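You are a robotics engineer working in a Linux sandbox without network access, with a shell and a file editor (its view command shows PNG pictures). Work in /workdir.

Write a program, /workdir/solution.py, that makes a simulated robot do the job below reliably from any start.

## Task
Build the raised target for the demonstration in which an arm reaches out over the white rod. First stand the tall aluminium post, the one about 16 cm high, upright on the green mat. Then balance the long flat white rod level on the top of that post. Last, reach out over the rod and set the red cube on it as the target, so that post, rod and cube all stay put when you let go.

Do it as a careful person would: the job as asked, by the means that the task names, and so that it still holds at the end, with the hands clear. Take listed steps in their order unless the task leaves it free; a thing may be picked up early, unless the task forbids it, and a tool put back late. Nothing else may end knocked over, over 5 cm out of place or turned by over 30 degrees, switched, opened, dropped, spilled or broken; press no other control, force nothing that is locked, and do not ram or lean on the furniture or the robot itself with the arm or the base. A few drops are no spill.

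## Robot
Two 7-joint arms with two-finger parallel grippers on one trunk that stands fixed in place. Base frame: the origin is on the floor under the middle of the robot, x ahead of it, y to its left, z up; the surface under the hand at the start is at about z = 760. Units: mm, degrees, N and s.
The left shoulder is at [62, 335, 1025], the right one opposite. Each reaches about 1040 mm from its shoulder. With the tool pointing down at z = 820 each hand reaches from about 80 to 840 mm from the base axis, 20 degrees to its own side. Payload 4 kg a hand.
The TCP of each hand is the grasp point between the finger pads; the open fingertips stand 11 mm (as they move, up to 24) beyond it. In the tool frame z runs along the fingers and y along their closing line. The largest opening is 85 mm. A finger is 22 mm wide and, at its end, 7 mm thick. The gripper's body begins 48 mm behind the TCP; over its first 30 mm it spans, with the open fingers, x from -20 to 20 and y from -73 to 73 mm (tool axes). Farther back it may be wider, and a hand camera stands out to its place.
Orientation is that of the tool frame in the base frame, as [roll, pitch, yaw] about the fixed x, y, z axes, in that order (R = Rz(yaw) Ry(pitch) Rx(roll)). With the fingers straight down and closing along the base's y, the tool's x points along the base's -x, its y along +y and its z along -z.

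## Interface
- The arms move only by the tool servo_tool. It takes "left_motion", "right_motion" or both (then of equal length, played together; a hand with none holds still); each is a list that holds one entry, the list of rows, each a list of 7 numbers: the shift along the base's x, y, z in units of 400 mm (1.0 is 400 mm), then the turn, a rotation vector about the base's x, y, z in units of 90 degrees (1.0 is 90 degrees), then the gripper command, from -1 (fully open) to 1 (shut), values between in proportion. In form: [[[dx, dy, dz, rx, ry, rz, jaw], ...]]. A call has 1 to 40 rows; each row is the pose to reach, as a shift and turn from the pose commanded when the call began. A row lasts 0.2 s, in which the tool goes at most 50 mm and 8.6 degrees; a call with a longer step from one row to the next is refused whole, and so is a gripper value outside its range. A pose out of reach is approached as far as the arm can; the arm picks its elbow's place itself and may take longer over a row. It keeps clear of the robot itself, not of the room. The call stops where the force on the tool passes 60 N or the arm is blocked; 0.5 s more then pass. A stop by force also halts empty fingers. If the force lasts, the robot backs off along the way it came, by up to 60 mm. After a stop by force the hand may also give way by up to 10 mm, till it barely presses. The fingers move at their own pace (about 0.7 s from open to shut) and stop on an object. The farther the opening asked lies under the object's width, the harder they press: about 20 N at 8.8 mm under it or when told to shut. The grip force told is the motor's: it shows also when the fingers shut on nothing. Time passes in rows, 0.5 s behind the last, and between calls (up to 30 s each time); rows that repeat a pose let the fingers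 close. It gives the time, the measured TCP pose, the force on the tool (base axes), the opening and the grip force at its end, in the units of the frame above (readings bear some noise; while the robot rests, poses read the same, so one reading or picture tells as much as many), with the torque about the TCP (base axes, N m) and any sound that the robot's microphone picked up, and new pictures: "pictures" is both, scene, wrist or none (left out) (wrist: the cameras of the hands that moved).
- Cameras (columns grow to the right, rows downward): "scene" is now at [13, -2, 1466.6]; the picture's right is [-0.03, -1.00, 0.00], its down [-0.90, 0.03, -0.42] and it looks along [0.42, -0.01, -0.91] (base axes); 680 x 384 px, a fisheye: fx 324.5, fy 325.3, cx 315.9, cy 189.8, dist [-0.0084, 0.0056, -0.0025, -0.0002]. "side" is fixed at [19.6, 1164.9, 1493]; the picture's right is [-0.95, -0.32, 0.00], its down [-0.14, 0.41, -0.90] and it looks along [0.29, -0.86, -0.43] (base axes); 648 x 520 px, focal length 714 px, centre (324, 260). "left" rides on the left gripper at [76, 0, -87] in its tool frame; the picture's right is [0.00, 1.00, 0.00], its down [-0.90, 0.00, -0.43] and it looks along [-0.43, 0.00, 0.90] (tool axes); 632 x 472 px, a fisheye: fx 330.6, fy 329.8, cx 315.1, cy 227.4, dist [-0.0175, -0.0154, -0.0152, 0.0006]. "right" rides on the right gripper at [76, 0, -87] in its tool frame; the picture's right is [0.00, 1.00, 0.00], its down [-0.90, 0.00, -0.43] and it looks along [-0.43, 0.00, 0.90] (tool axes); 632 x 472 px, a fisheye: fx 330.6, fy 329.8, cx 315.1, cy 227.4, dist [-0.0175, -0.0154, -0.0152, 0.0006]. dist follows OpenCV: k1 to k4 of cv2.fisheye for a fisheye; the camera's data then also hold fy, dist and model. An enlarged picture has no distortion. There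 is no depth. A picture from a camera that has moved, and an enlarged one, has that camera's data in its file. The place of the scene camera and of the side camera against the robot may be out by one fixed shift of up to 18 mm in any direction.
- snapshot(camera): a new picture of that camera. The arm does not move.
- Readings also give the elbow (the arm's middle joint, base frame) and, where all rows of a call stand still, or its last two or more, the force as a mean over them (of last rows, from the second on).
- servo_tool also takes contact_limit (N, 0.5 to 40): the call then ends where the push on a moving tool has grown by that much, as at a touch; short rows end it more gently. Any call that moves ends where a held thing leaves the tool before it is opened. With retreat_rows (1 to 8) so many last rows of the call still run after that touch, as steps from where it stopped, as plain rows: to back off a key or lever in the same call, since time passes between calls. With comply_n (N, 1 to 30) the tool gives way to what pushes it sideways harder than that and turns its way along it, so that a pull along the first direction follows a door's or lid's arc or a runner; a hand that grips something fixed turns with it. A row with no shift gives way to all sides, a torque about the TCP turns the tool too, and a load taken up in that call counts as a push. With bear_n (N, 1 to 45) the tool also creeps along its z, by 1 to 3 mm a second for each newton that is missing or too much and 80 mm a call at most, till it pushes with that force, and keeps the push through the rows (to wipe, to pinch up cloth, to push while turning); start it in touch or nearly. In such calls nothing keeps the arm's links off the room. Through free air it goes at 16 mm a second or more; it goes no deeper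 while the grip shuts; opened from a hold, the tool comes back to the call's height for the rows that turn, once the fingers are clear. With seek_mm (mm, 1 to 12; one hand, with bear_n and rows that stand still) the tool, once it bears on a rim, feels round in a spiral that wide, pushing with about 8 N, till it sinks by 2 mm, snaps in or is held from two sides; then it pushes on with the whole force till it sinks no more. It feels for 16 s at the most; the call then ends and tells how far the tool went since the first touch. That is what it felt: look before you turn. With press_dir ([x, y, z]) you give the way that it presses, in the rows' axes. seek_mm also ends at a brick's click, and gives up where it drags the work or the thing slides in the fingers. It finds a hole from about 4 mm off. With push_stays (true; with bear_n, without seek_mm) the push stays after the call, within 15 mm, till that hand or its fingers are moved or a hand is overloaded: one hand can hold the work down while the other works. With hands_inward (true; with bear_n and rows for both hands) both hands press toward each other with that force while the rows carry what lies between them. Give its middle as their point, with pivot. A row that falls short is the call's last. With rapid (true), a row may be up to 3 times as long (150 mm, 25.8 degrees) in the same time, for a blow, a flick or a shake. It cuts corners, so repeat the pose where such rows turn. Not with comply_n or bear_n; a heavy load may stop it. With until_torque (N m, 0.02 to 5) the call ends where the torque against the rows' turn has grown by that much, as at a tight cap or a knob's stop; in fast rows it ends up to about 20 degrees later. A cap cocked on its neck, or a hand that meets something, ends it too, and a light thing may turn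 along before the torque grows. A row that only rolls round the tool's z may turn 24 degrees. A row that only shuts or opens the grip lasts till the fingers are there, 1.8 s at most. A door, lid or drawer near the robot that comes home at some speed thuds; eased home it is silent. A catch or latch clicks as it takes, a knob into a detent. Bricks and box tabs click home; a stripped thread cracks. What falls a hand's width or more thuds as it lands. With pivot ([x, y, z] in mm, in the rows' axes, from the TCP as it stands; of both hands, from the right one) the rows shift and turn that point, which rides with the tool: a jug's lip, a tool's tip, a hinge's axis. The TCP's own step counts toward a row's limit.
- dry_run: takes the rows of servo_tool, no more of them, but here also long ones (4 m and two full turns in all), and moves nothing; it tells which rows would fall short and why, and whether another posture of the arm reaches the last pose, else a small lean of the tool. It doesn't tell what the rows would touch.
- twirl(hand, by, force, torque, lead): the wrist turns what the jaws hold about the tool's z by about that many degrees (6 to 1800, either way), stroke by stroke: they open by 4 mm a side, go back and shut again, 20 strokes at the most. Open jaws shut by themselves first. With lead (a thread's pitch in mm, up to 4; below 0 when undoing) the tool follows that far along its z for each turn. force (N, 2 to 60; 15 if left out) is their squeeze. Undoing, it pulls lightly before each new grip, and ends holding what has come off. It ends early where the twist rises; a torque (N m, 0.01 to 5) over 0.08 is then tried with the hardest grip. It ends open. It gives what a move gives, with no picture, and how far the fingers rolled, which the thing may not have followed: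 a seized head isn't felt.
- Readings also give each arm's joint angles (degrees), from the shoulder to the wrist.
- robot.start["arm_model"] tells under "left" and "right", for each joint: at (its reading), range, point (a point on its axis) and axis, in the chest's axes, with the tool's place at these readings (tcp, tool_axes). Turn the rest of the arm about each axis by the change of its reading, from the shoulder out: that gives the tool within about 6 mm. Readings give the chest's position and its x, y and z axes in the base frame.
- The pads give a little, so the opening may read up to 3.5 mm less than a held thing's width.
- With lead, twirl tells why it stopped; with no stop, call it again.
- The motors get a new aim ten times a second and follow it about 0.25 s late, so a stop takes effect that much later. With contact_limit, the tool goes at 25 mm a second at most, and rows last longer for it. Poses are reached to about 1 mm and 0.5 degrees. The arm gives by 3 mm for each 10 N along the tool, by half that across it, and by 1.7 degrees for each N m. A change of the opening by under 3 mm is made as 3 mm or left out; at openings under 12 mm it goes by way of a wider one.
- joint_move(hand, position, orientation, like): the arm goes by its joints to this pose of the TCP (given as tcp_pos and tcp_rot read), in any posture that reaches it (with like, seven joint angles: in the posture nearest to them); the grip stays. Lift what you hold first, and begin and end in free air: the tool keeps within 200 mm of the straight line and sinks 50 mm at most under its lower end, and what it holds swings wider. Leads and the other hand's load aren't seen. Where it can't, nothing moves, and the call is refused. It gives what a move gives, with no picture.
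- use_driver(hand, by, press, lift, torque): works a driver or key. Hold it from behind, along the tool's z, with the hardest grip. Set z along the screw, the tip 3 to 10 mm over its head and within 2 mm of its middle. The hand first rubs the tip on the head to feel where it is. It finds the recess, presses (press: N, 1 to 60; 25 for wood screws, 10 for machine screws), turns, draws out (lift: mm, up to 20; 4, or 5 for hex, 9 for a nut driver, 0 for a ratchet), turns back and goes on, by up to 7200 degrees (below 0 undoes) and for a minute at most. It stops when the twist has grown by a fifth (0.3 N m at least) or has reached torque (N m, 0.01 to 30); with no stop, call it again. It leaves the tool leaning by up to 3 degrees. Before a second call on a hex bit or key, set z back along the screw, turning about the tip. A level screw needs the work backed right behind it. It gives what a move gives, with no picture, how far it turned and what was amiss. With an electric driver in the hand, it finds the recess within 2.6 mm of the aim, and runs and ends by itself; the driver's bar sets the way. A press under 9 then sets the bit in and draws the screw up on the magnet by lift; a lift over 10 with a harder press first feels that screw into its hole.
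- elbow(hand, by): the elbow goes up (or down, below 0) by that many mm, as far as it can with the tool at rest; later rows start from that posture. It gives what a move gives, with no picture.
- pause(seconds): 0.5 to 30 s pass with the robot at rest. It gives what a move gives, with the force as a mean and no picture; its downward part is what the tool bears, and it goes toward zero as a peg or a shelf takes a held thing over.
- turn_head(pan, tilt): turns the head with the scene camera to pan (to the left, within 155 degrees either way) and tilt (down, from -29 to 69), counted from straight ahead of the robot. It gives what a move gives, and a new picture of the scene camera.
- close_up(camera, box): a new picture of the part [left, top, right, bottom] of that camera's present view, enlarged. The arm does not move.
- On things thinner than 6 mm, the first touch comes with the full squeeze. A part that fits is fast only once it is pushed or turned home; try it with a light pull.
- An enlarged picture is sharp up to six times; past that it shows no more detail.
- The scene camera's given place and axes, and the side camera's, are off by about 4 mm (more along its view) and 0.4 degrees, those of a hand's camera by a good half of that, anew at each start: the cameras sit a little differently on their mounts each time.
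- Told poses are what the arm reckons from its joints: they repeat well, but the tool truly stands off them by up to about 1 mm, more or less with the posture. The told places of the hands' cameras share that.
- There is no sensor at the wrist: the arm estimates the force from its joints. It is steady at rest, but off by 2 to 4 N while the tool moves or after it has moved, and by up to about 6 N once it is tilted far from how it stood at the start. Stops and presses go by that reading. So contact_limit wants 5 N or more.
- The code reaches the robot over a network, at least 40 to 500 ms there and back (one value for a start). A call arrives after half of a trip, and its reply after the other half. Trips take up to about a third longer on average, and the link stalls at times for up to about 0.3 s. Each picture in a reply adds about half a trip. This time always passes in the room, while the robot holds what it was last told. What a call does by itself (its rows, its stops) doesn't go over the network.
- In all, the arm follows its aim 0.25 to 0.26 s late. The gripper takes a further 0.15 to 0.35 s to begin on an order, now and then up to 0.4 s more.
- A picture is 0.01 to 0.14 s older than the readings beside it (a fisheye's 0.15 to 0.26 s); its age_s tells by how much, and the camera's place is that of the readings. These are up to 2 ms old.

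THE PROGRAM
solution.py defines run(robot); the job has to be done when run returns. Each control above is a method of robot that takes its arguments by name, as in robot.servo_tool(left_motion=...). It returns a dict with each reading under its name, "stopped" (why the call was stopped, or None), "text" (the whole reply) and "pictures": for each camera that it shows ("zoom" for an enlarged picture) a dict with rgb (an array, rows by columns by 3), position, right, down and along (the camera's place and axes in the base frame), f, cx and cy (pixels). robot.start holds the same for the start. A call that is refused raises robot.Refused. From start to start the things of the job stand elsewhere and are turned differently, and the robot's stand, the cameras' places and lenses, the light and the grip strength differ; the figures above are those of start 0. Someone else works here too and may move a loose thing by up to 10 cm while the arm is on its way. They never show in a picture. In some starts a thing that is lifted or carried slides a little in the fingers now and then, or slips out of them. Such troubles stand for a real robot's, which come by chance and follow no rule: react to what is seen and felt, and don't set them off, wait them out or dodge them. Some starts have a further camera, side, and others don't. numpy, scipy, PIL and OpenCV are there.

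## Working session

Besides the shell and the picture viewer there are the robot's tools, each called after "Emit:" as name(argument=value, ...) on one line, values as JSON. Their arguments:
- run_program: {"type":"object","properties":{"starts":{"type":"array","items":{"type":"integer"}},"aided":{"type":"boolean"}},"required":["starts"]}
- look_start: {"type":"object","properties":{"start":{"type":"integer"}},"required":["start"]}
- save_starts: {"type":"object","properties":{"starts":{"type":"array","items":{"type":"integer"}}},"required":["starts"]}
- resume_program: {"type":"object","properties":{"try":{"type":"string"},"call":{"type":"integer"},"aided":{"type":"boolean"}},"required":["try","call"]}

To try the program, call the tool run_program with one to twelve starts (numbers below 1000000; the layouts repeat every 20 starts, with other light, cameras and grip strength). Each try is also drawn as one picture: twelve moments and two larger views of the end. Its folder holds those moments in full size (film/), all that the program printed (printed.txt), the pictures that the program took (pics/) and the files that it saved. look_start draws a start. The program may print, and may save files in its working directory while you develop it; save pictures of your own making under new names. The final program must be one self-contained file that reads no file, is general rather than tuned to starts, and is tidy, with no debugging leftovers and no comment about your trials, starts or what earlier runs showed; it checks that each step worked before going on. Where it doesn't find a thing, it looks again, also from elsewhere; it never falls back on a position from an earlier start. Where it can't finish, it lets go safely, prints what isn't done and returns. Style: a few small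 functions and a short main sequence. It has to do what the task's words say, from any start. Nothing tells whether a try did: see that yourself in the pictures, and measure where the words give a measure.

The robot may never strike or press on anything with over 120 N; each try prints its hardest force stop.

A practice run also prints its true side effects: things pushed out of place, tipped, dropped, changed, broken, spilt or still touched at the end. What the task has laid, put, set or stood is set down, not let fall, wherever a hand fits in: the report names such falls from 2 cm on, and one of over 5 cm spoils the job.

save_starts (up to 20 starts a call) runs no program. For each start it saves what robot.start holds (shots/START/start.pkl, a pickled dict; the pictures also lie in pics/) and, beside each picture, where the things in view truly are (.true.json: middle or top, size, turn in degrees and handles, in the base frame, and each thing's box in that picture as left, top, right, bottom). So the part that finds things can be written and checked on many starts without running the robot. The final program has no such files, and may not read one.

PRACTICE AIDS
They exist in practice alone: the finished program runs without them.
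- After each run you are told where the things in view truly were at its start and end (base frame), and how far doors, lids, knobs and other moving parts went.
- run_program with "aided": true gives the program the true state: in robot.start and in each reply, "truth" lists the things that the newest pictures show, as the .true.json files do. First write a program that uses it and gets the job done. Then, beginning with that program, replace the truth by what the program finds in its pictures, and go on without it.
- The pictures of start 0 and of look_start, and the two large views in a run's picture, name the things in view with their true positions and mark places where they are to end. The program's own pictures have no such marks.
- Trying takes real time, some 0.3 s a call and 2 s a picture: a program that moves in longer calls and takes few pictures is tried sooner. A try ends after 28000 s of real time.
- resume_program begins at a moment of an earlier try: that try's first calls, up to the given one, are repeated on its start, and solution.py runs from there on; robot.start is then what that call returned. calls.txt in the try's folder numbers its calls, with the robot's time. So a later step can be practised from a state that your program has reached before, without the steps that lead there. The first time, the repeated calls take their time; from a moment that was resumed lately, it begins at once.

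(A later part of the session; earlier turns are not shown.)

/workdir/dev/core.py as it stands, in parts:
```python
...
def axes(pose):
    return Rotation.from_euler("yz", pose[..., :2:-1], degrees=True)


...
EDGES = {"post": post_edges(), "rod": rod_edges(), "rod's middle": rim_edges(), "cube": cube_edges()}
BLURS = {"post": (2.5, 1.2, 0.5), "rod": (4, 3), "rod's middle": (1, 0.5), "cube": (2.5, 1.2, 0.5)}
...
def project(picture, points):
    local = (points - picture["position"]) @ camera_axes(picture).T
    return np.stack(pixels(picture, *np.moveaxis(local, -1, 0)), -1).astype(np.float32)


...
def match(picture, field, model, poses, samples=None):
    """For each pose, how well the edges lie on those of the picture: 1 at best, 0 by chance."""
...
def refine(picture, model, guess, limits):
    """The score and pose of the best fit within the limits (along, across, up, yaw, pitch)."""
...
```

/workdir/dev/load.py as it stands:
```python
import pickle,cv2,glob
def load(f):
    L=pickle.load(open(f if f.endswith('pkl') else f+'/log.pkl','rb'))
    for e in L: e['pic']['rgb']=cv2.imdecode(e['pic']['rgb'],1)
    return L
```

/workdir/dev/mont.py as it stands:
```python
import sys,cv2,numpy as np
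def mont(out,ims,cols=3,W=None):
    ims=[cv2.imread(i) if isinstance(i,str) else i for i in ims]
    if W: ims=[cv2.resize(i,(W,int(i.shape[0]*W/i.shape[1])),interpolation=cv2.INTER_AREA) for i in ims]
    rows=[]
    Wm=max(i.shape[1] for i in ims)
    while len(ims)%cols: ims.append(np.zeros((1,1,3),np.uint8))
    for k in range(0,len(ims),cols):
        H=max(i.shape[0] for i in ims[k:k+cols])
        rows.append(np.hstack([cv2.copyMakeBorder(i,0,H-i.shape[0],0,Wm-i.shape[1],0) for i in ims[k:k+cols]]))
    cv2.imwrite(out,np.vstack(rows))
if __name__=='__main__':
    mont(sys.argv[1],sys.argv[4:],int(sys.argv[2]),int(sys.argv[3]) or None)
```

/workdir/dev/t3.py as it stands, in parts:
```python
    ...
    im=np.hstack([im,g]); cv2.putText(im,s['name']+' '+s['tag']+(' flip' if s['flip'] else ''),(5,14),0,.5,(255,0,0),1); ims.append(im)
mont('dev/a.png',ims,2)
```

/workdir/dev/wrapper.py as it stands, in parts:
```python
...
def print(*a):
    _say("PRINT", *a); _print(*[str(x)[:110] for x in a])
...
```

Emit:
run_program(starts=[6,8,9,11,12,13], aided=true)

```text
start 6: the program ran to its end; ended at 1137 s after 535 calls; force stops 0; side effects: peg was pushed out of place; picture: runs/006_start6/film.png
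truly, at the start (base frame, mm): aluminium profile post middle [947.0, -118.0, 840.0], turned 83.0 degrees; green grid mat middle [736.0, 110.0, 761.0], turned -90.0 degrees; white rod middle [473.0, -104.0, 764.0], turned -178.0 degrees; aluminium post top top [947.0, -118.0, 920.0], turned 81.0 degrees; red cube middle [489.0, -201.0, 775.0], turned 44.0 degrees; grave key middle [487.0, -359.0, 791.0], slid to -0.0 (shut 0.0, open 3.0); esc key middle [507.0, -349.0, 793.0], slid to -0.0 (shut 0.0, open 3.0); tab key middle [472.0, -372.0, 790.0], slid to -0.0 (shut 0.0, open 3.0); caps key middle [456.0, -382.0, 788.0], slid to -0.0 (shut 0.0, open 3.0); media web key middle [535.0, -340.0, 793.0], slid to -0.0 (shut 0.0, open 1.0); one key middle [496.0, -376.0, 791.0], slid to -0.0 (shut 0.0, open 3.0); shift key middle [442.0, -395.0, 787.0], slid to -0.0 (shut 0.0, open 3.0); ctrl key middle [422.0, -397.0, 785.0], slid to -0.0 (shut 0.0, open 3.0); letter q key middle [483.0, -393.0, 790.0], slid to -0.0 (shut 0.0, open 3.0); media mail key middle [544.0, -357.0, 793.0], slid to -0.0 (shut 0.0, open 1.0); letter a key middle [468.0, -406.0, 788.0], slid to -0.0 (shut 0.0, open 3.0)
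truly, at the end (base frame, mm): aluminium profile post middle [597.0, 96.0, 843.0], turned 149.0 degrees; green grid mat middle [736.0, 110.0, 761.0], turned -90.0 degrees; white rod middle [600.0, 96.0, 927.0], turned 105.0 degrees; aluminium post top top [597.0, 96.0, 923.0], turned 147.0 degrees; red cube middle [599.0, 97.0, 946.0], turned 15.0 degrees; space key middle [479.0, -512.0, 785.0], slid to -0.0 (shut 0.0, open 3.0); right alt key middle [514.0, -582.0, 785.0], slid to -0.0 (shut 0.0, open 3.0); letter m key middle [507.0, -525.0, 787.0], slid to -0.0 (shut 0.0, open 3.0); letter n key middle [498.0, -508.0, 787.0], slid to -0.0 (shut 0.0, open 3.0); comma key middle [515.0, -542.0, 787.0], slid to -0.0 (shut 0.0, open 3.0); letter b key middle [490.0, -491.0, 787.0], slid to -0.0 (shut 0.0, open 3.0); dot key middle [524.0, -559.0, 787.0], slid to -0.0 (shut 0.0, open 3.0); letter v key middle [481.0, -474.0, 787.0], slid to -0.0 (shut 0.0, open 3.0); menu key middle [525.0, -603.0, 785.0], slid to -0.0 (shut 0.0, open 3.0); slash key middle [532.0, -575.0, 787.0], slid to -0.0 (shut 0.0, open 3.0); letter c key middle [473.0, -457.0, 787.0], slid to -0.0 (shut 0.0, open 3.0)
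truly, parts that move: grave key slides from 0 (shut) to 3 (open) mm: -0 at the start, -0 to -0 on the way, -0 at the end; esc key slides from 0 (shut) to 3 (open) mm: -0 at the start, -0 to -0 on the way, -0 at the end; tab key slides from 0 (shut) to 3 (open) mm: -0 at the start, -0 to -0 on the way, -0 at the end; caps key slides from 0 (shut) to 3 (open) mm: -0 at the start, -0 to -0 on the way, -0 at the end; media web key slides from 0 (shut) to 1 (open) mm: -0 at the start, -0 to -0 on the way, -0 at the end; one key slides from 0 (shut) to 3 (open) mm: -0 at the start, -0 to -0 on the way, -0 at the end; shift key slides from 0 (shut) to 3 (open) mm: -0 at the start, -0 to -0 on the way, -0 at the end; ctrl key slides from 0 (shut) to 3 (open) mm: -0 at the start, -0 to -0 on the way, -0 at the end
Setback: the post is gone from where it was seen
Setback: the post is gone from where it was seen
Setback: the post is gone from where it was seen
Setback: the post is nowhere to be seen
Setback: the post is gone from where it was seen
Setback: the post is gone from where it was seen
Setback: the post is nowhere to be seen
Not in place: post, rod, cube

start 8: the program ran to its end; ended at 845 s after 459 calls; force stops 0; side effects: none; picture: runs/006_start8/film.png
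truly, at the start (base frame, mm): aluminium profile post middle [962.0, -81.0, 840.0], turned -48.0 degrees; green grid mat middle [736.0, 110.0, 761.0], turned -90.0 degrees; white rod middle [426.0, 86.0, 764.0], turned -86.0 degrees; aluminium post top top [962.0, -81.0, 920.0], turned -50.0 degrees; red cube middle [678.0, -90.0, 775.0], turned -25.0 degrees; paper letter x middle [598.0, 337.0, 762.0], turned -90.0 degrees; grey ball stand middle [699.0, 117.0, 794.0], turned -90.0 degrees
truly, at the end (base frame, mm): aluminium profile post middle [584.0, 99.0, 843.0], turned -61.0 degrees; green grid mat middle [736.0, 110.0, 761.0], turned -90.0 degrees; white rod middle [587.0, 99.0, 927.0], turned -121.0 degrees; aluminium post top top [584.0, 99.0, 923.0], turned -63.0 degrees; red cube middle [678.0, -90.0, 775.0], turned -25.0 degrees; space key middle [479.0, -512.0, 785.0], slid to -0.0 (shut 0.0, open 3.0); right alt key middle [514.0, -582.0, 785.0], slid to -0.0 (shut 0.0, open 3.0); letter m key middle [507.0, -525.0, 787.0], slid to -0.0 (shut 0.0, open 3.0); letter n key middle [498.0, -508.0, 787.0], slid to -0.0 (shut 0.0, open 3.0); comma key middle [515.0, -542.0, 787.0], slid to -0.0 (shut 0.0, open 3.0); letter b key middle [490.0, -491.0, 787.0], slid to -0.0 (shut 0.0, open 3.0); dot key middle [524.0, -559.0, 787.0], slid to -0.0 (shut 0.0, open 3.0); letter v key middle [481.0, -474.0, 787.0], slid to -0.0 (shut 0.0, open 3.0); menu key middle [525.0, -603.0, 785.0], slid to -0.0 (shut 0.0, open 3.0); slash key middle [532.0, -576.0, 787.0], slid to -0.0 (shut 0.0, open 3.0); letter j key middle [519.0, -508.0, 788.0], slid to -0.0 (shut 0.0, open 3.0)
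truly, parts that move: ctrl key slides from 0 (shut) to 3 (open) mm: -0 at the start, -0 to -0 on the way, -0 at the end; shift key slides from 0 (shut) to 3 (open) mm: -0 at the start, -0 to -0 on the way, -0 at the end; caps key slides from 0 (shut) to 3 (open) mm: -0 at the start, -0 to -0 on the way, -0 at the end; fn key slides from 0 (shut) to 3 (open) mm: -0 at the start, -0 to -0 on the way, -0 at the end; tab key slides from 0 (shut) to 3 (open) mm: -0 at the start, -0 to -0 on the way, -0 at the end; letter a key slides from 0 (shut) to 3 (open) mm: -0 at the start, -0 to -0 on the way, -0 at the end; letter z key slides from 0 (shut) to 3 (open) mm: -0 at the start, -0 to -0 on the way, -0 at the end; grave key slides from 0 (shut) to 3 (open) mm: -0 at the start, -0 to -0 on the way, -0 at the end
Setback: the post is gone from where it was seen
Setback: the post is nowhere to be seen
Setback: the post is nowhere to be seen
Setback: the post is nowhere to be seen
Setback: the post is nowhere to be seen
Setback: the post is nowhere to be seen
Setback: the post is gone from where it was seen
Setback: the post is gone from where it was seen
Setback: the post is nowhere to be seen
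Setback: the post is nowhere to be seen
Not in place: post, rod, cube

start 9: the program ran to its end; ended at 971 s after 497 calls; force stops 0; side effects: none; picture: runs/006_start9/film.png
truly, at the start (base frame, mm): aluminium profile post middle [711.0, -72.0, 840.0], turned 23.0 degrees; green grid mat middle [736.0, 160.0, 761.0], turned -90.0 degrees; white rod middle [406.0, 142.0, 764.0], turned 81.0 degrees; aluminium post top top [711.0, -72.0, 920.0], turned 21.0 degrees; red cube middle [588.0, -137.0, 775.0], turned 23.0 degrees; esc key middle [507.0, -299.0, 793.0], slid to -0.0 (shut 0.0, open 3.0); media web key middle [535.0, -290.0, 793.0], slid to -0.0 (shut 0.0, open 1.0); grave key middle [487.0, -309.0, 791.0], slid to -0.0 (shut 0.0, open 3.0); tab key middle [472.0, -322.0, 790.0], slid to -0.0 (shut 0.0, open 3.0); media mail key middle [543.0, -307.0, 793.0], slid to -0.0 (shut 0.0, open 1.0); one key middle [496.0, -326.0, 791.0], slid to -0.0 (shut 0.0, open 3.0); caps key middle [456.0, -332.0, 788.0], slid to -0.0 (shut 0.0, open 3.0); function one key middle [524.0, -333.0, 793.0], slid to -0.0 (shut 0.0, open 3.0); letter q key middle [483.0, -343.0, 790.0], slid to -0.0 (shut 0.0, open 3.0); shift key middle [442.0, -345.0, 787.0], slid to -0.0 (shut 0.0, open 3.0); media find key middle [552.0, -324.0, 793.0], slid to -0.0 (shut 0.0, open 1.0)
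truly, at the end (base frame, mm): aluminium profile post middle [575.0, 93.0, 843.0], turned -30.0 degrees; green grid mat middle [736.0, 160.0, 761.0], turned -90.0 degrees; white rod middle [578.0, 95.0, 927.0], turned -30.0 degrees; aluminium post top top [575.0, 93.0, 923.0], turned -32.0 degrees; red cube middle [577.0, 95.0, 940.0], turned 59.0 degrees; right alt key middle [514.0, -532.0, 785.0], slid to -0.0 (shut 0.0, open 3.0); menu key middle [525.0, -553.0, 785.0], slid to -0.0 (shut 0.0, open 3.0); space key middle [479.0, -462.0, 785.0], slid to -0.0 (shut 0.0, open 3.0); right ctrl key middle [537.0, -577.0, 785.0], slid to -0.0 (shut 0.0, open 3.0); dot key middle [524.0, -509.0, 787.0], slid to -0.0 (shut 0.0, open 3.0); comma key middle [515.0, -492.0, 787.0], slid to -0.0 (shut 0.0, open 3.0); slash key middle [532.0, -526.0, 787.0], slid to -0.0 (shut 0.0, open 3.0); letter m key middle [507.0, -475.0, 787.0], slid to -0.0 (shut 0.0, open 3.0); right shift key middle [548.0, -557.0, 787.0], slid to -0.0 (shut 0.0, open 3.0); letter n key middle [498.0, -458.0, 787.0], slid to -0.0 (shut 0.0, open 3.0); left key middle [550.0, -603.0, 785.0], slid to -0.0 (shut 0.0, open 3.0)
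truly, parts that move: esc key slides from 0 (shut) to 3 (open) mm: -0 at the start, -0 to -0 on the way, -0 at the end; media web key slides from 0 (shut) to 1 (open) mm: -0 at the start, -0 to -0 on the way, -0 at the end; grave key slides from 0 (shut) to 3 (open) mm: -0 at the start, -0 to -0 on the way, -0 at the end; tab key slides from 0 (shut) to 3 (open) mm: -0 at the start, -0 to -0 on the way, -0 at the end; media mail key slides from 0 (shut) to 1 (open) mm: -0 at the start, -0 to -0 on the way, -0 at the end; one key slides from 0 (shut) to 3 (open) mm: -0 at the start, -0 to -0 on the way, -0 at the end; caps key slides from 0 (shut) to 3 (open) mm: -0 at the start, -0 to -0 on the way, -0 at the end; function one key slides from 0 (shut) to 3 (open) mm: -0 at the start, -0 to -0 on the way, -0 at the end
Setback: the post is out of reach
Setback: the post is nowhere to be seen
Setback: the post is nowhere to be seen
Setback: the post is gone from where it was seen
Setback: the post is nowhere to be seen
Setback: the post is gone from where it was seen
Setback: the post is gone from where it was seen
Setback: the post is gone from where it was seen
Setback: the post is gone from where it was seen
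Not in place: post, rod, cube

start 11: the program ran to its end; ended at 1081 s after 520 calls; force stops 0; side effects: none; picture: runs/006_start11/film.png
truly, at the start (base frame, mm): aluminium profile post middle [607.0, -228.0, 840.0], turned 105.0 degrees; green grid mat middle [736.0, 60.0, 761.0], turned -90.0 degrees; white rod middle [420.0, -149.0, 764.0], turned 3.0 degrees; aluminium post top top [607.0, -228.0, 920.0], turned 103.0 degrees; red cube middle [690.0, -290.0, 775.0], turned 101.0 degrees; esc key middle [507.0, -399.0, 793.0], slid to -0.0 (shut 0.0, open 3.0); grave key middle [487.0, -409.0, 791.0], slid to -0.0 (shut 0.0, open 3.0); tab key middle [472.0, -422.0, 790.0], slid to -0.0 (shut 0.0, open 3.0); media web key middle [535.0, -390.0, 793.0], slid to -0.0 (shut 0.0, open 1.0); grey ball stand middle [699.0, 67.0, 794.0], turned -90.0 degrees; one key middle [496.0, -426.0, 791.0], slid to -0.0 (shut 0.0, open 3.0); caps key middle [456.0, -432.0, 788.0], slid to -0.0 (shut 0.0, open 3.0); media mail key middle [543.0, -407.0, 793.0], slid to -0.0 (shut 0.0, open 1.0); letter q key middle [483.0, -443.0, 790.0], slid to -0.0 (shut 0.0, open 3.0); shift key middle [442.0, -445.0, 787.0], slid to -0.0 (shut 0.0, open 3.0); function one key middle [524.0, -433.0, 793.0], slid to -0.0 (shut 0.0, open 3.0)
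truly, at the end (base frame, mm): aluminium profile post middle [573.0, 149.0, 843.0], turned 150.0 degrees; green grid mat middle [736.0, 60.0, 761.0], turned -90.0 degrees; white rod middle [571.0, 150.0, 927.0], turned -90.0 degrees; aluminium post top top [573.0, 149.0, 923.0], turned 148.0 degrees; red cube middle [690.0, -290.0, 775.0], turned 101.0 degrees; space key middle [479.0, -562.0, 785.0], slid to -0.0 (shut 0.0, open 3.0); alt key middle [444.0, -492.0, 785.0], slid to -0.0 (shut 0.0, open 3.0); letter v key middle [481.0, -524.0, 787.0], slid to -0.0 (shut 0.0, open 3.0); letter b key middle [490.0, -541.0, 787.0], slid to -0.0 (shut 0.0, open 3.0); letter c key middle [473.0, -507.0, 787.0], slid to -0.0 (shut 0.0, open 3.0); letter n key middle [498.0, -558.0, 787.0], slid to -0.0 (shut 0.0, open 3.0); letter x key middle [464.0, -490.0, 787.0], slid to -0.0 (shut 0.0, open 3.0); fn key middle [433.0, -471.0, 785.0], slid to -0.0 (shut 0.0, open 3.0); letter m key middle [507.0, -575.0, 787.0], slid to -0.0 (shut 0.0, open 3.0); letter g key middle [502.0, -524.0, 788.0], slid to -0.0 (shut 0.0, open 3.0); letter z key middle [455.0, -473.0, 787.0], slid to -0.0 (shut 0.0, open 3.0)
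truly, parts that move: esc key slides from 0 (shut) to 3 (open) mm: -0 at the start, -0 to -0 on the way, -0 at the end; grave key slides from 0 (shut) to 3 (open) mm: -0 at the start, -0 to -0 on the way, -0 at the end; tab key slides from 0 (shut) to 3 (open) mm: -0 at the start, -0 to -0 on the way, -0 at the end; media web key slides from 0 (shut) to 1 (open) mm: -0 at the start, -0 to -0 on the way, -0 at the end; one key slides from 0 (shut) to 3 (open) mm: -0 at the start, -0 to -0 on the way, -0 at the end; caps key slides from 0 (shut) to 3 (open) mm: -0 at the start, -0 to -0 on the way, -0 at the end; media mail key slides from 0 (shut) to 1 (open) mm: -0 at the start, -0 to -0 on the way, -0 at the end; letter q key slides from 0 (shut) to 3 (open) mm: -0 at the start, -0 to -0 on the way, -0 at the end
Setback: the post is gone from where it was seen
Setback: the post is gone from where it was seen
Setback: the post is gone from where it was seen
Setback: the post is gone from where it was seen
Setback: the post is gone from where it was seen
Setback: the post is gone from where it was seen
Setback: the post is gone from where it was seen
Setback: the post is gone from where it was seen
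Setback: the post does not stay in one place
Setback: the post is gone from where it was seen
Setback: the post is gone from where it was seen
Setback: the post is gone from where it was seen
Not in place: post, rod, cube

start 12: the program ran to its end; ended at 913 s after 471 calls; force stops 0; side effects: none; picture: runs/006_start12/film.png
truly, at the start (base frame, mm): aluminium profile post middle [733.0, -80.0, 840.0], turned -58.0 degrees; green grid mat middle [786.0, 110.0, 761.0], turned -90.0 degrees; white rod middle [502.0, 57.0, 764.0], turned -92.0 degrees; aluminium post top top [733.0, -80.0, 920.0], turned -60.0 degrees; red cube middle [716.0, -226.0, 775.0], turned -56.0 degrees; paper letter x middle [648.0, 337.0, 762.0], turned -90.0 degrees; grey ball stand middle [749.0, 117.0, 794.0], turned -90.0 degrees; esc key middle [557.0, -349.0, 793.0], slid to -0.0 (shut 0.0, open 3.0); grave key middle [537.0, -359.0, 791.0], slid to -0.0 (shut 0.0, open 3.0); tab key middle [522.0, -372.0, 790.0], slid to -0.0 (shut 0.0, open 3.0); media web key middle [585.0, -340.0, 793.0], slid to -0.0 (shut 0.0, open 1.0); caps key middle [506.0, -382.0, 788.0], slid to -0.0 (shut 0.0, open 3.0); one key middle [546.0, -376.0, 791.0], slid to -0.0 (shut 0.0, open 3.0); ctrl key middle [471.0, -397.0, 785.0], slid to -0.0 (shut 0.0, open 3.0); shift key middle [492.0, -395.0, 787.0], slid to -0.0 (shut 0.0, open 3.0); media mail key middle [593.0, -357.0, 793.0], slid to -0.0 (shut 0.0, open 1.0)
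truly, at the end (base frame, mm): aluminium profile post middle [646.0, 194.0, 843.0], turned -45.0 degrees; green grid mat middle [786.0, 110.0, 761.0], turned -90.0 degrees; white rod middle [645.0, 195.0, 927.0], turned -90.0 degrees; aluminium post top top [646.0, 194.0, 923.0], turned -47.0 degrees; red cube middle [716.0, -226.0, 775.0], turned -56.0 degrees; space key middle [529.0, -512.0, 785.0], slid to -0.0 (shut 0.0, open 3.0); alt key middle [494.0, -442.0, 785.0], slid to -0.0 (shut 0.0, open 3.0); letter b key middle [540.0, -491.0, 787.0], slid to -0.0 (shut 0.0, open 3.0); letter n key middle [548.0, -508.0, 787.0], slid to -0.0 (shut 0.0, open 3.0); letter v key middle [531.0, -474.0, 787.0], slid to -0.0 (shut 0.0, open 3.0); letter m key middle [557.0, -525.0, 787.0], slid to -0.0 (shut 0.0, open 3.0); right alt key middle [564.0, -582.0, 785.0], slid to -0.0 (shut 0.0, open 3.0); letter c key middle [523.0, -457.0, 787.0], slid to -0.0 (shut 0.0, open 3.0); comma key middle [565.0, -542.0, 787.0], slid to -0.0 (shut 0.0, open 3.0); fn key middle [483.0, -421.0, 785.0], slid to -0.0 (shut 0.0, open 3.0); letter x key middle [514.0, -440.0, 787.0], slid to -0.0 (shut 0.0, open 3.0)
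truly, parts that move: esc key slides from 0 (shut) to 3 (open) mm: -0 at the start, -0 to -0 on the way, -0 at the end; grave key slides from 0 (shut) to 3 (open) mm: -0 at the start, -0 to -0 on the way, -0 at the end; tab key slides from 0 (shut) to 3 (open) mm: -0 at the start, -0 to -0 on the way, -0 at the end; media web key slides from 0 (shut) to 1 (open) mm: -0 at the start, -0 to -0 on the way, -0 at the end; caps key slides from 0 (shut) to 3 (open) mm: -0 at the start, -0 to -0 on the way, -0 at the end; one key slides from 0 (shut) to 3 (open) mm: -0 at the start, -0 to -0 on the way, -0 at the end; ctrl key slides from 0 (shut) to 3 (open) mm: -0 at the start, -0 to -0 on the way, -0 at the end; shift key slides from 0 (shut) to 3 (open) mm: -0 at the start, -0 to -0 on the way, -0 at the end
Setback: the post is gone from where it was seen
Setback: the post is nowhere to be seen
Setback: the post is gone from where it was seen
Setback: the post is gone from where it was seen
Setback: the post is gone from where it was seen
Setback: the post is nowhere to be seen
Setback: the post is gone from where it was seen
Setback: the post is gone from where it was seen
Setback: the post is gone from where it was seen
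Setback: the post is nowhere to be seen
Setback: the post is gone from where it was seen
Setback: the post is gone from where it was seen
Not in place: post, rod, cube

start 13: the program ran to its end; ended at 1132 s after 567 calls; force stops 0; side effects: none; picture: runs/006_start13/film.png
truly, at the start (base frame, mm): aluminium profile post middle [902.0, -140.0, 840.0], turned -126.0 degrees; green grid mat middle [736.0, 160.0, 761.0], turned -90.0 degrees; white rod middle [432.0, -159.0, 764.0], turned -180.0 degrees; aluminium post top top [902.0, -140.0, 920.0], turned -128.0 degrees; red cube middle [725.0, -182.0, 775.0], turned 16.0 degrees; grave key middle [487.0, -309.0, 791.0], slid to -0.0 (shut 0.0, open 3.0); esc key middle [507.0, -299.0, 793.0], slid to -0.0 (shut 0.0, open 3.0); tab key middle [472.0, -322.0, 790.0], slid to -0.0 (shut 0.0, open 3.0); caps key middle [456.0, -332.0, 788.0], slid to -0.0 (shut 0.0, open 3.0); one key middle [496.0, -326.0, 791.0], slid to -0.0 (shut 0.0, open 3.0); shift key middle [442.0, -345.0, 787.0], slid to -0.0 (shut 0.0, open 3.0); ctrl key middle [422.0, -347.0, 785.0], slid to -0.0 (shut 0.0, open 3.0); media web key middle [535.0, -290.0, 793.0], slid to -0.0 (shut 0.0, open 1.0); letter q key middle [483.0, -343.0, 790.0], slid to -0.0 (shut 0.0, open 3.0); letter a key middle [468.0, -356.0, 788.0], slid to -0.0 (shut 0.0, open 3.0); two key middle [504.0, -343.0, 791.0], slid to -0.0 (shut 0.0, open 3.0)
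truly, at the end (base frame, mm): aluminium profile post middle [586.0, 254.0, 843.0], turned -74.0 degrees; green grid mat middle [736.0, 160.0, 761.0], turned -90.0 degrees; white rod middle [586.0, 253.0, 927.0], turned 90.0 degrees; aluminium post top top [586.0, 254.0, 923.0], turned -76.0 degrees; red cube middle [584.0, 255.0, 940.0], turned 2.0 degrees; right alt key middle [514.0, -532.0, 785.0], slid to -0.0 (shut 0.0, open 3.0); menu key middle [525.0, -553.0, 785.0], slid to -0.0 (shut 0.0, open 3.0); space key middle [479.0, -462.0, 785.0], slid to -0.0 (shut 0.0, open 3.0); right ctrl key middle [537.0, -576.0, 785.0], slid to -0.0 (shut 0.0, open 3.0); dot key middle [524.0, -509.0, 787.0], slid to -0.0 (shut 0.0, open 3.0); comma key middle [515.0, -492.0, 787.0], slid to -0.0 (shut 0.0, open 3.0); slash key middle [532.0, -525.0, 787.0], slid to -0.0 (shut 0.0, open 3.0); letter m key middle [507.0, -475.0, 787.0], slid to -0.0 (shut 0.0, open 3.0); right shift key middle [548.0, -557.0, 787.0], slid to -0.0 (shut 0.0, open 3.0); letter n key middle [498.0, -458.0, 787.0], slid to -0.0 (shut 0.0, open 3.0); left key middle [550.0, -603.0, 785.0], slid to -0.0 (shut 0.0, open 3.0)
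truly, parts that move: grave key slides from 0 (shut) to 3 (open) mm: -0 at the start, -0 to -0 on the way, -0 at the end; esc key slides from 0 (shut) to 3 (open) mm: -0 at the start, -0 to -0 on the way, -0 at the end; tab key slides from 0 (shut) to 3 (open) mm: -0 at the start, -0 to -0 on the way, -0 at the end; caps key slides from 0 (shut) to 3 (open) mm: -0 at the start, -0 to -0 on the way, -0 at the end; one key slides from 0 (shut) to 3 (open) mm: -0 at the start, -0 to -0 on the way, -0 at the end; shift key slides from 0 (shut) to 3 (open) mm: -0 at the start, -0 to -0 on the way, -0 at the end; ctrl key slides from 0 (shut) to 3 (open) mm: -0 at the start, -0 to -0 on the way, -0 at the end; media web key slides from 0 (shut) to 1 (open) mm: -0 at the start, -0 to -0 on the way, -0 at the end
Setback: the post does not stay in one place
Setback: the post is gone from where it was seen
Setback: the post is nowhere to be seen
Setback: the post is gone from where it was seen
Setback: the post is out of reach
Setback: the post is gone from where it was seen
Setback: the post is nowhere to be seen
Setback: the post is gone from where it was seen
Setback: the post is gone from where it was seen
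Not in place: post, rod, cube
```

```bash
cd /workdir; python dev/summ.py runs/006_start6 | cut -c1-200 | head -30; cat > dev/fits.py <<'E'
import sys,re,glob,numpy as np
from collections import defaultdict
sys.path.insert(0,'dev')
import pickle
R=defaultdict(list)
for d in sys.argv[1:]:
    L=pickle.load(open(d+'/log.pkl','rb')); best={}
    for l in open(d+'/log.txt'):
        m=re.match(r"\s+fit (\S+) pic(\d+) (.+?) (-?\d\.\d\d) \[(.*?)\] err \[(.*)\]",l)
        if m:
            k=(m[1],int(m[2]),m[3]); v=(float(m[4]),np.array(m[5].split(),float),np.array(m[6].split(),float))
            if k not in best or v[0]>best[k][0]: best[k]=v
    for (w,i,model),(s,pose,err) in best.items():
        e=L[i]; ok=np.linalg.norm(err[:3])<45
        cov=model=='post' and e['truth'].get('rod',np.zeros(5))[2]>900 and w!='put'
        R[w.replace('find_from_elsewhere','else'),model,'zoom' if 'zoom' in e['tag'] else 'raw','lying' if abs(pose[4])>60 else 'lean' if abs(pose[4])>0 and w!='put' else '',('TRUE'+(' covered' if cov else '')) if ok else 'false'].append(s)
for k in sorted(R): v=np.array(R[k])*100; print(' '.join(k).ljust(42),len(v),np.percentile(v,[0,10,50,90,100]).astype(int))
E
python dev/fits.py runs/006*
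```

```text
== runs/006_start6
   PLAN post right 55 [ 965 -134 840 -6 0 ] [590 182 843 15 0]
   PLAN post right 85 [ 943 -117 840 -7 0 ] [590 182 843 30 0]
   PLAN rod left 0 [ 486 -114 764 1 0 ] [590 182 927 -90 0 ]
   PLAN rod left 0 [ 475 -102 764 2 -0 ] [590 182 927 -90 0 ]
   PLAN post left 85 [ 707 256 780 -180 90 ] [590 86 843 30 0]
   PLAN post left 55 [597 342 780 -90 90 ] [ 590 86 843 -120 0]
   ! the post is gone from where it was seen | #114 265.0 approach servo_tool left [597.1 228. 915.7] [180. | post[592, 182, 843, 120, 0] rod[594, 184, 927, 90, 0] cube[489, -201, 775, 44, 0]
   PLAN post left 55 [528 179 780 -89 90 ] [ 590 86 843 -120 0]
   ! the post is gone from where it was seen | #148 339.5 approach servo_tool left [528.7 64.6 916.6] [-180 | post[592, 182, 843, 120, 0] rod[646, 125, 769, 66, 2] cube[489, -201, 775, 44, 0]
   PLAN post right 40 [609 171 840 30 0 ] [590 182 843 60 0]
   PLAN post left 20 [589 182 840 -59 0 ] [590 182 843 -75 0]
   PLAN rod left 12 [660 113 764 65 -0 ] [590 181 927 -90 0 ]
   PLAN rod left 24 [644 127 764 65 0 ] [590 181 927 89 0 ]
   PLAN post left 85 [ 705 256 780 -180 90 ] [590 86 843 30 0]
   PLAN post left 55 [571 332 780 -90 90 ] [590 86 843 -60 0]
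   ! the post is gone from where it was seen | #258 559.5 approach servo_tool left [571.5 218.5 915.9] [180 | post[587, 182, 844, 105, 1] rod[585, 180, 928, 90, 0] cube[489, -201, 775, 44, 0]
   ! the post is nowhere to be seen | #296 638.5 find_from_elsewhere>park joint_move left [ 379.6  | post[587, 182, 844, 105, 1] rod[585, 180, 928, 90, 0] cube[489, -201, 775, 44, 0]
   PLAN post left 85 [ 701 256 780 -180 90 ] [590 86 843 30 0]
   PLAN post left 85 [578 183 780 90 90 ] [590 86 843 45 0]
   PLAN post left 85 [547 271 780 90 90 ] [590 86 843 45 0]
   ! the post is gone from where it was seen | #349 738.5 approach servo_tool left [547.4 325.6 901.6] [-18 | post[587, 182, 844, 105, 1] rod[585, 183, 933, 89, 18] cube[489, -201, 775, 44, 0]
   PLAN post left 55 [ 706 256 780 -180 90 ] [590 86 843 -60 0]
   ! the post is gone from where it was seen | #384 818.4 approach servo_tool left [591.3 255.9 916. ] [-18 | post[617, 76, 783, -150, 90] rod[519, 236, 767, 74, 178] cube[489, -201, 775, 44, 0]
   PLAN post right 55 [633 66 780 -75 90 ] [594 98 843 105 0]
   PLAN post right 70 [615 82 780 -75 90 ] [594 98 843 -30 0]
   PLAN rod left 0 [ 538 227 764 -107 -0 ] [594 98 927 -75 0 ]
   PLAN rod left 0 [ 521 235 764 -106 -0 ] [594 98 927 -75 0 ]
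   PLAN cube left 15 [ 502 -214 775 -45 0 ] [600 95 940 -75 0 ]
   PLAN cube left 15 [ 491 -200 775 -46 0 ] [600 95 940 -75 0 ]
approach cube raw  TRUE                    4 [77 77 78 80 81]
approach post raw  TRUE                    16 [72 72 75 79 81]
approach post raw  TRUE covered            6 [20 20 22 31 36]
approach post raw  false                   1 [23 23 23 23 23]
approach post raw lying TRUE               2 [57 58 61 63 64]
approach post raw lying false              65 [15 35 42 52 62]
approach rod raw  TRUE                     14 [63 63 75 83 84]
else post raw  TRUE covered                13 [28 30 37 42 47]
else post raw  false                       18 [24 26 30 31 33]
else post raw lying false                  142 [26 30 35 43 51]
else post zoom  TRUE covered               32 [19 20 36 43 51]
else post zoom  false                      141 [11 13 20 24 37]
else post zoom lying false                 166 [14 21 28 48 54]
put post raw  TRUE                         22 [66 68 74 78 83]
survey cube raw  TRUE                      81 [43 64 76 78 78]
survey cube raw  false                     9 [50 51 59 60 60]
survey cube zoom  TRUE                     81 [30 76 80 82 83]
survey cube zoom  false                    25 [ 0  0 32 37 40]
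survey post raw  TRUE                      21 [38 38 44 49 52]
survey post raw  TRUE covered              48 [30 31 37 39 39]
survey post raw lying TRUE                 1 [44 44 44 44 44]
survey post raw lying false                20 [32 33 35 37 37]
survey post zoom  TRUE                     21 [68 69 73 79 81]
survey post zoom  TRUE covered             68 [27 30 38 41 46]
survey post zoom  false                    1 [9 9 9 9 9]
survey post zoom lying TRUE                1 [53 53 53 53 53]
survey post zoom lying TRUE covered        2 [28 28 31 33 34]
survey post zoom lying false               62 [17 20 31 33 34]
survey rod raw  TRUE                       25 [51 56 71 75 77]
survey rod raw  false                      52 [40 45 62 64 67]
survey rod raw lean false                  13 [59 63 73 73 76]
survey rod zoom  TRUE                      26 [59 64 81 87 88]
survey rod zoom  false                     85 [13 22 63 67 68]
survey rod zoom lean false                 13 [64 65 68 78 80]
take cube raw  TRUE                        6 [71 71 80 83 84]
take post raw  TRUE                        20 [68 68 75 81 87]
take post raw lying TRUE                   2 [69 69 71 72 73]
take rod's middle raw  TRUE                22 [77 79 83 89 92]
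```

```bash
cd /workdir; cat > dev/over.py <<'E'
import sys,re,pickle; sys.path.insert(0,'dev')
from core import *
from load import load
from mont import mont
def draw(e,model,pose,txt,crop=None):
    im=e['pic']['rgb'][...,::-1].copy(); P=project(e['pic'],pose[:3]+axes(pose).apply(EDGES[model][:,:3]))
    for u,v in P:
        if 0<=u<im.shape[1] and 0<=v<im.shape[0]: im[int(v),int(u)]=(0,0,255)
    if crop:
        c=P.mean(0).astype(int); x=np.clip(c[0]-crop,0,im.shape[1]-2*crop); y=np.clip(c[1]-crop,0,im.shape[0]-2*crop); im=im[y:y+2*crop,x:x+2*crop].copy()
    cv2.putText(im,txt,(5,18),0,.55,(0,255,255),2); return im
def fits(d):
    best={}
    for l in open(d+'/log.txt'):
        m=re.match(r"\s+fit (\S+) pic(\d+) (.+?) (-?\d\.\d\d) \[(.*?)\] err \[(.*)\]",l)
        if m:
            pose=np.array(m[5].split(),float); k=(m[1],int(m[2]),m[3],abs(pose[4])>60); v=(float(m[4]),pose,np.array(m[6].split(),float))
            if k not in best or v[0]>best[k][0]: best[k]=v
    return best
if __name__=='__main__':
    ims=[]
    for d in sys.argv[1:]:
        L=load(d); F=[(k,v) for k,v in fits(d).items() if k[2]=='post' and k[3]]
        tr=[x for x in F if norm(x[1][2][:3])<45 and L[x[0][1]]['truth']['post'][4]>60]
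        fa=sorted([x for x in F if norm(x[1][2][:3])>45],key=lambda x:-x[1][0])[:6:3]
        for k,v in tr+fa: ims.append(draw(L[k[1]],'post',v[1],'%s %d %.2f'%(k[0][:8],k[1],v[0]),170))
    mont('dev/a.png',ims,5)
E
python dev/over.py runs/006_start6 runs/006_start8 runs/006_start11 runs/006_start12 runs/006_start13
```

```text
(no output)
```

View /workdir/dev/a.png

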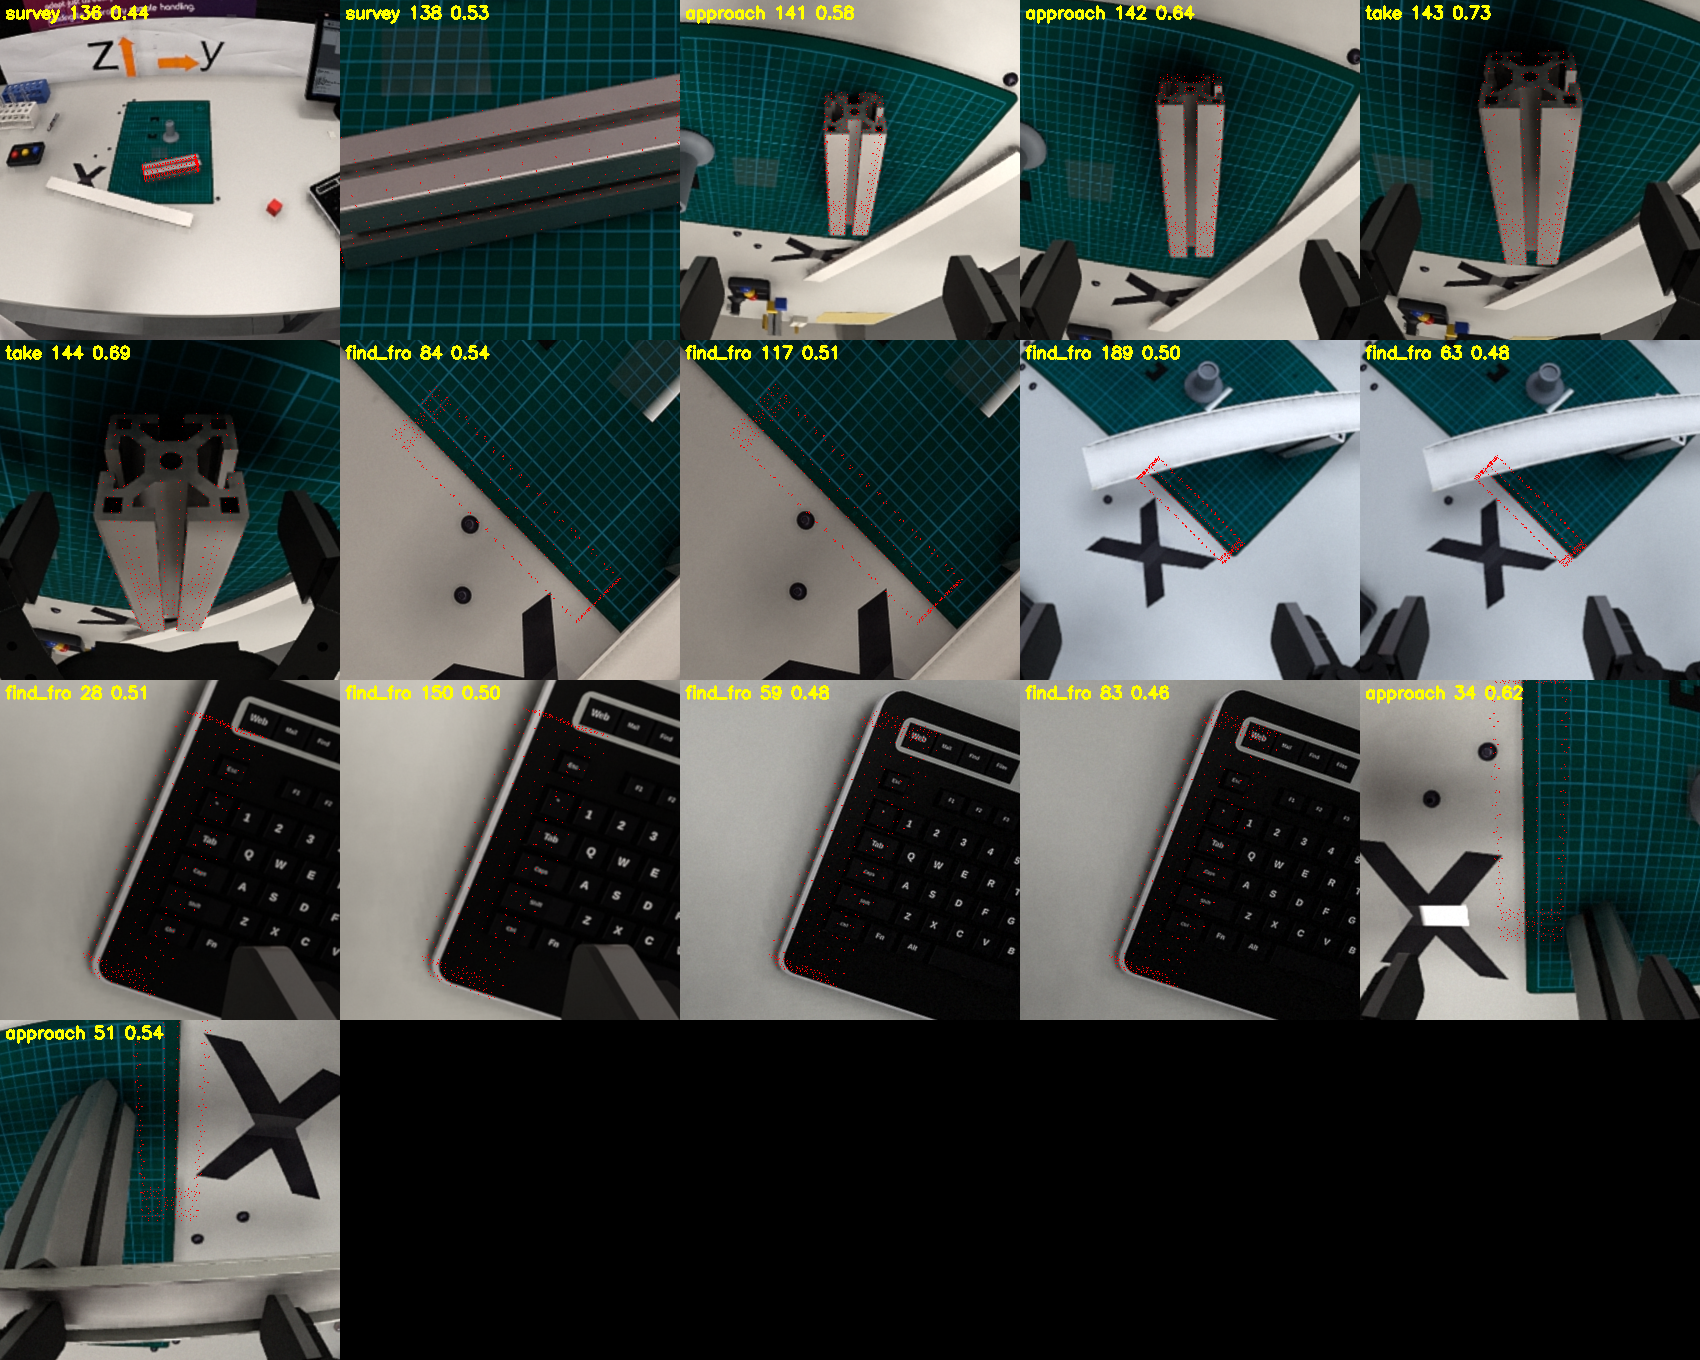

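```bash
cd /workdir; cat > dev/t7.py <<'E'
import sys,re,pickle,glob; sys.path.insert(0,'dev')
import core
from core import *
from load import load
from over import fits
from collections import defaultdict
import os
if not os.path.exists('dev/postset.pkl'):
    C=defaultdict(list)
    for d in sorted(glob.glob('runs/006*')):
        L=load(d); n=defaultdict(int)
        for (w,i,model,ly),(s,pose,err) in sorted(fits(d).items(),key=lambda x:-x[1][0]):
            if model!='post': continue
            e=L[i]; ok=norm(err[:3])<45 and (ly==(e['truth']['post'][4]>60)); cov=e['truth']['rod'][2]>900 and w!='put'
            k=(w[:6],'zoom' if 'zoom' in e['tag'] else 'raw','lying' if ly else '',('TRUE'+(' cov' if cov else '')) if ok else 'false')
            n[k]+=1
            if n[k] in (1,3,6): C[k].append((e['pic'],pose,e['truth']))
    pickle.dump(dict(C),open('dev/postset.pkl','wb'))
C=pickle.load(open('dev/postset.pkl','rb'))
def mk(f):
    def edge_field(picture, model, pose, blur_mm):
        r, g, b = np.moveaxis(np.float32(picture["rgb"]), -1, 0)
        image=f(r,g,b)
        blur = max(0.9, blur_mm * picture["f"] / norm(pose[:3] - picture["position"]))
        field = blur * np.dstack(np.gradient(cv2.GaussianBlur(image, (0, 0), blur))[::-1])
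        peak = cv2.dilate(norm(field, axis=2), np.ones((2 * int(blur) + 3,) * 2))
        return np.float32(field / (peak[..., None] + 0.008))
    return edge_field
V={'sum':lambda r,g,b:np.log(r+g+b+45),'r18':lambda r,g,b:np.log(np.maximum(r,18)+15),'r28':lambda r,g,b:np.log(np.maximum(r,28)+15)}
EDGES['foot']=EDGES['post'][(np.abs(EDGES['post'][:,5])>.9)&(EDGES['post'][:,2]<40)|(EDGES['post'][:,2]==-80)&(EDGES['post'][:,12]==0)]; BLURS['foot']=BLURS['post']
for k in sorted(C)[int(sys.argv[1])::2]:
    out=[]
    for name,f in V.items():
        core.edge_field=mk(f)
        v=np.array([refine(p,'foot' if 'cov' in k[3] else 'post',pose,(8,8,8,6,0))[0] for p,pose,_ in C[k][:12]])*100
        out.append(name+str(np.percentile(v,[0,50,100]).astype(int)))
    print(' '.join(k).ljust(32),len(C[k]),*out,flush=True)
E
timeout 100 python dev/t7.py 99; python dev/t7.py 0 > dev/o.txt & python dev/t7.py 1 > dev/o2.txt; wait; sort dev/o.txt dev/o2.txt
```

```text
approa raw  TRUE                 9 sum[71 75 80] r18[72 76 84] r28[71 76 87]
approa raw  TRUE cov             4 sum[25 58 67] r18[28 40 45] r28[ 7 18 37]
approa raw  false                1 sum[22 22 22] r18[11 11 11] r28[11 11 11]
approa raw lying TRUE            1 sum[64 64 64] r18[56 56 56] r28[50 50 50]
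approa raw lying false           16 sum[38 46 61] r18[ 9 38 48] r28[ 9 30 48]
find_f raw  TRUE cov             14 sum[41 61 71] r18[36 62 72] r28[33 57 70]
find_f raw  false                18 sum[20 29 34] r18[ 1 10 21] r28[ 1  7 20]
find_f raw lying false           18 sum[34 41 51] r18[21 29 37] r28[21 29 34]
find_f zoom  TRUE cov            14 sum[35 65 74] r18[22 67 75] r28[17 54 70]
find_f zoom  false               18 sum[17 22 27] r18[ 2  7 18] r28[ 0  7 16]
find_f zoom lying false          18 sum[40 49 53] r18[30 43 44] r28[25 33 44]
put raw  TRUE                    11 sum[65 75 83] r18[66 78 85] r28[66 78 87]
survey raw  TRUE                 10 sum[37 44 51] r18[37 44 52] r28[36 43 51]
survey raw  TRUE cov             18 sum[56 63 77] r18[53 64 79] r28[49 62 77]
survey raw  false                1 sum[19 19 19] r18[18 18 18] r28[17 17 17]
survey raw lying TRUE            1 sum[45 45 45] r18[45 45 45] r28[43 43 43]
survey raw lying false           18 sum[31 36 38] r18[ 6 31 35] r28[ 7 28 35]
survey zoom  TRUE                10 sum[69 75 82] r18[70 75 82] r28[65 73 81]
survey zoom  TRUE cov            18 sum[68 71 82] r18[56 67 80] r28[49 53 75]
survey zoom  false               1 sum[9 9 9] r18[8 8 8] r28[7 7 7]
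survey zoom lying TRUE           1 sum[53 53 53] r18[47 47 47] r28[44 44 44]
survey zoom lying false          18 sum[17 32 44] r18[10 24 31] r28[10 20 28]
take raw  TRUE                   10 sum[68 76 87] r18[69 79 90] r28[67 80 92]
take raw lying TRUE              1 sum[72 72 72] r18[64 64 64] r28[57 57 57]
```

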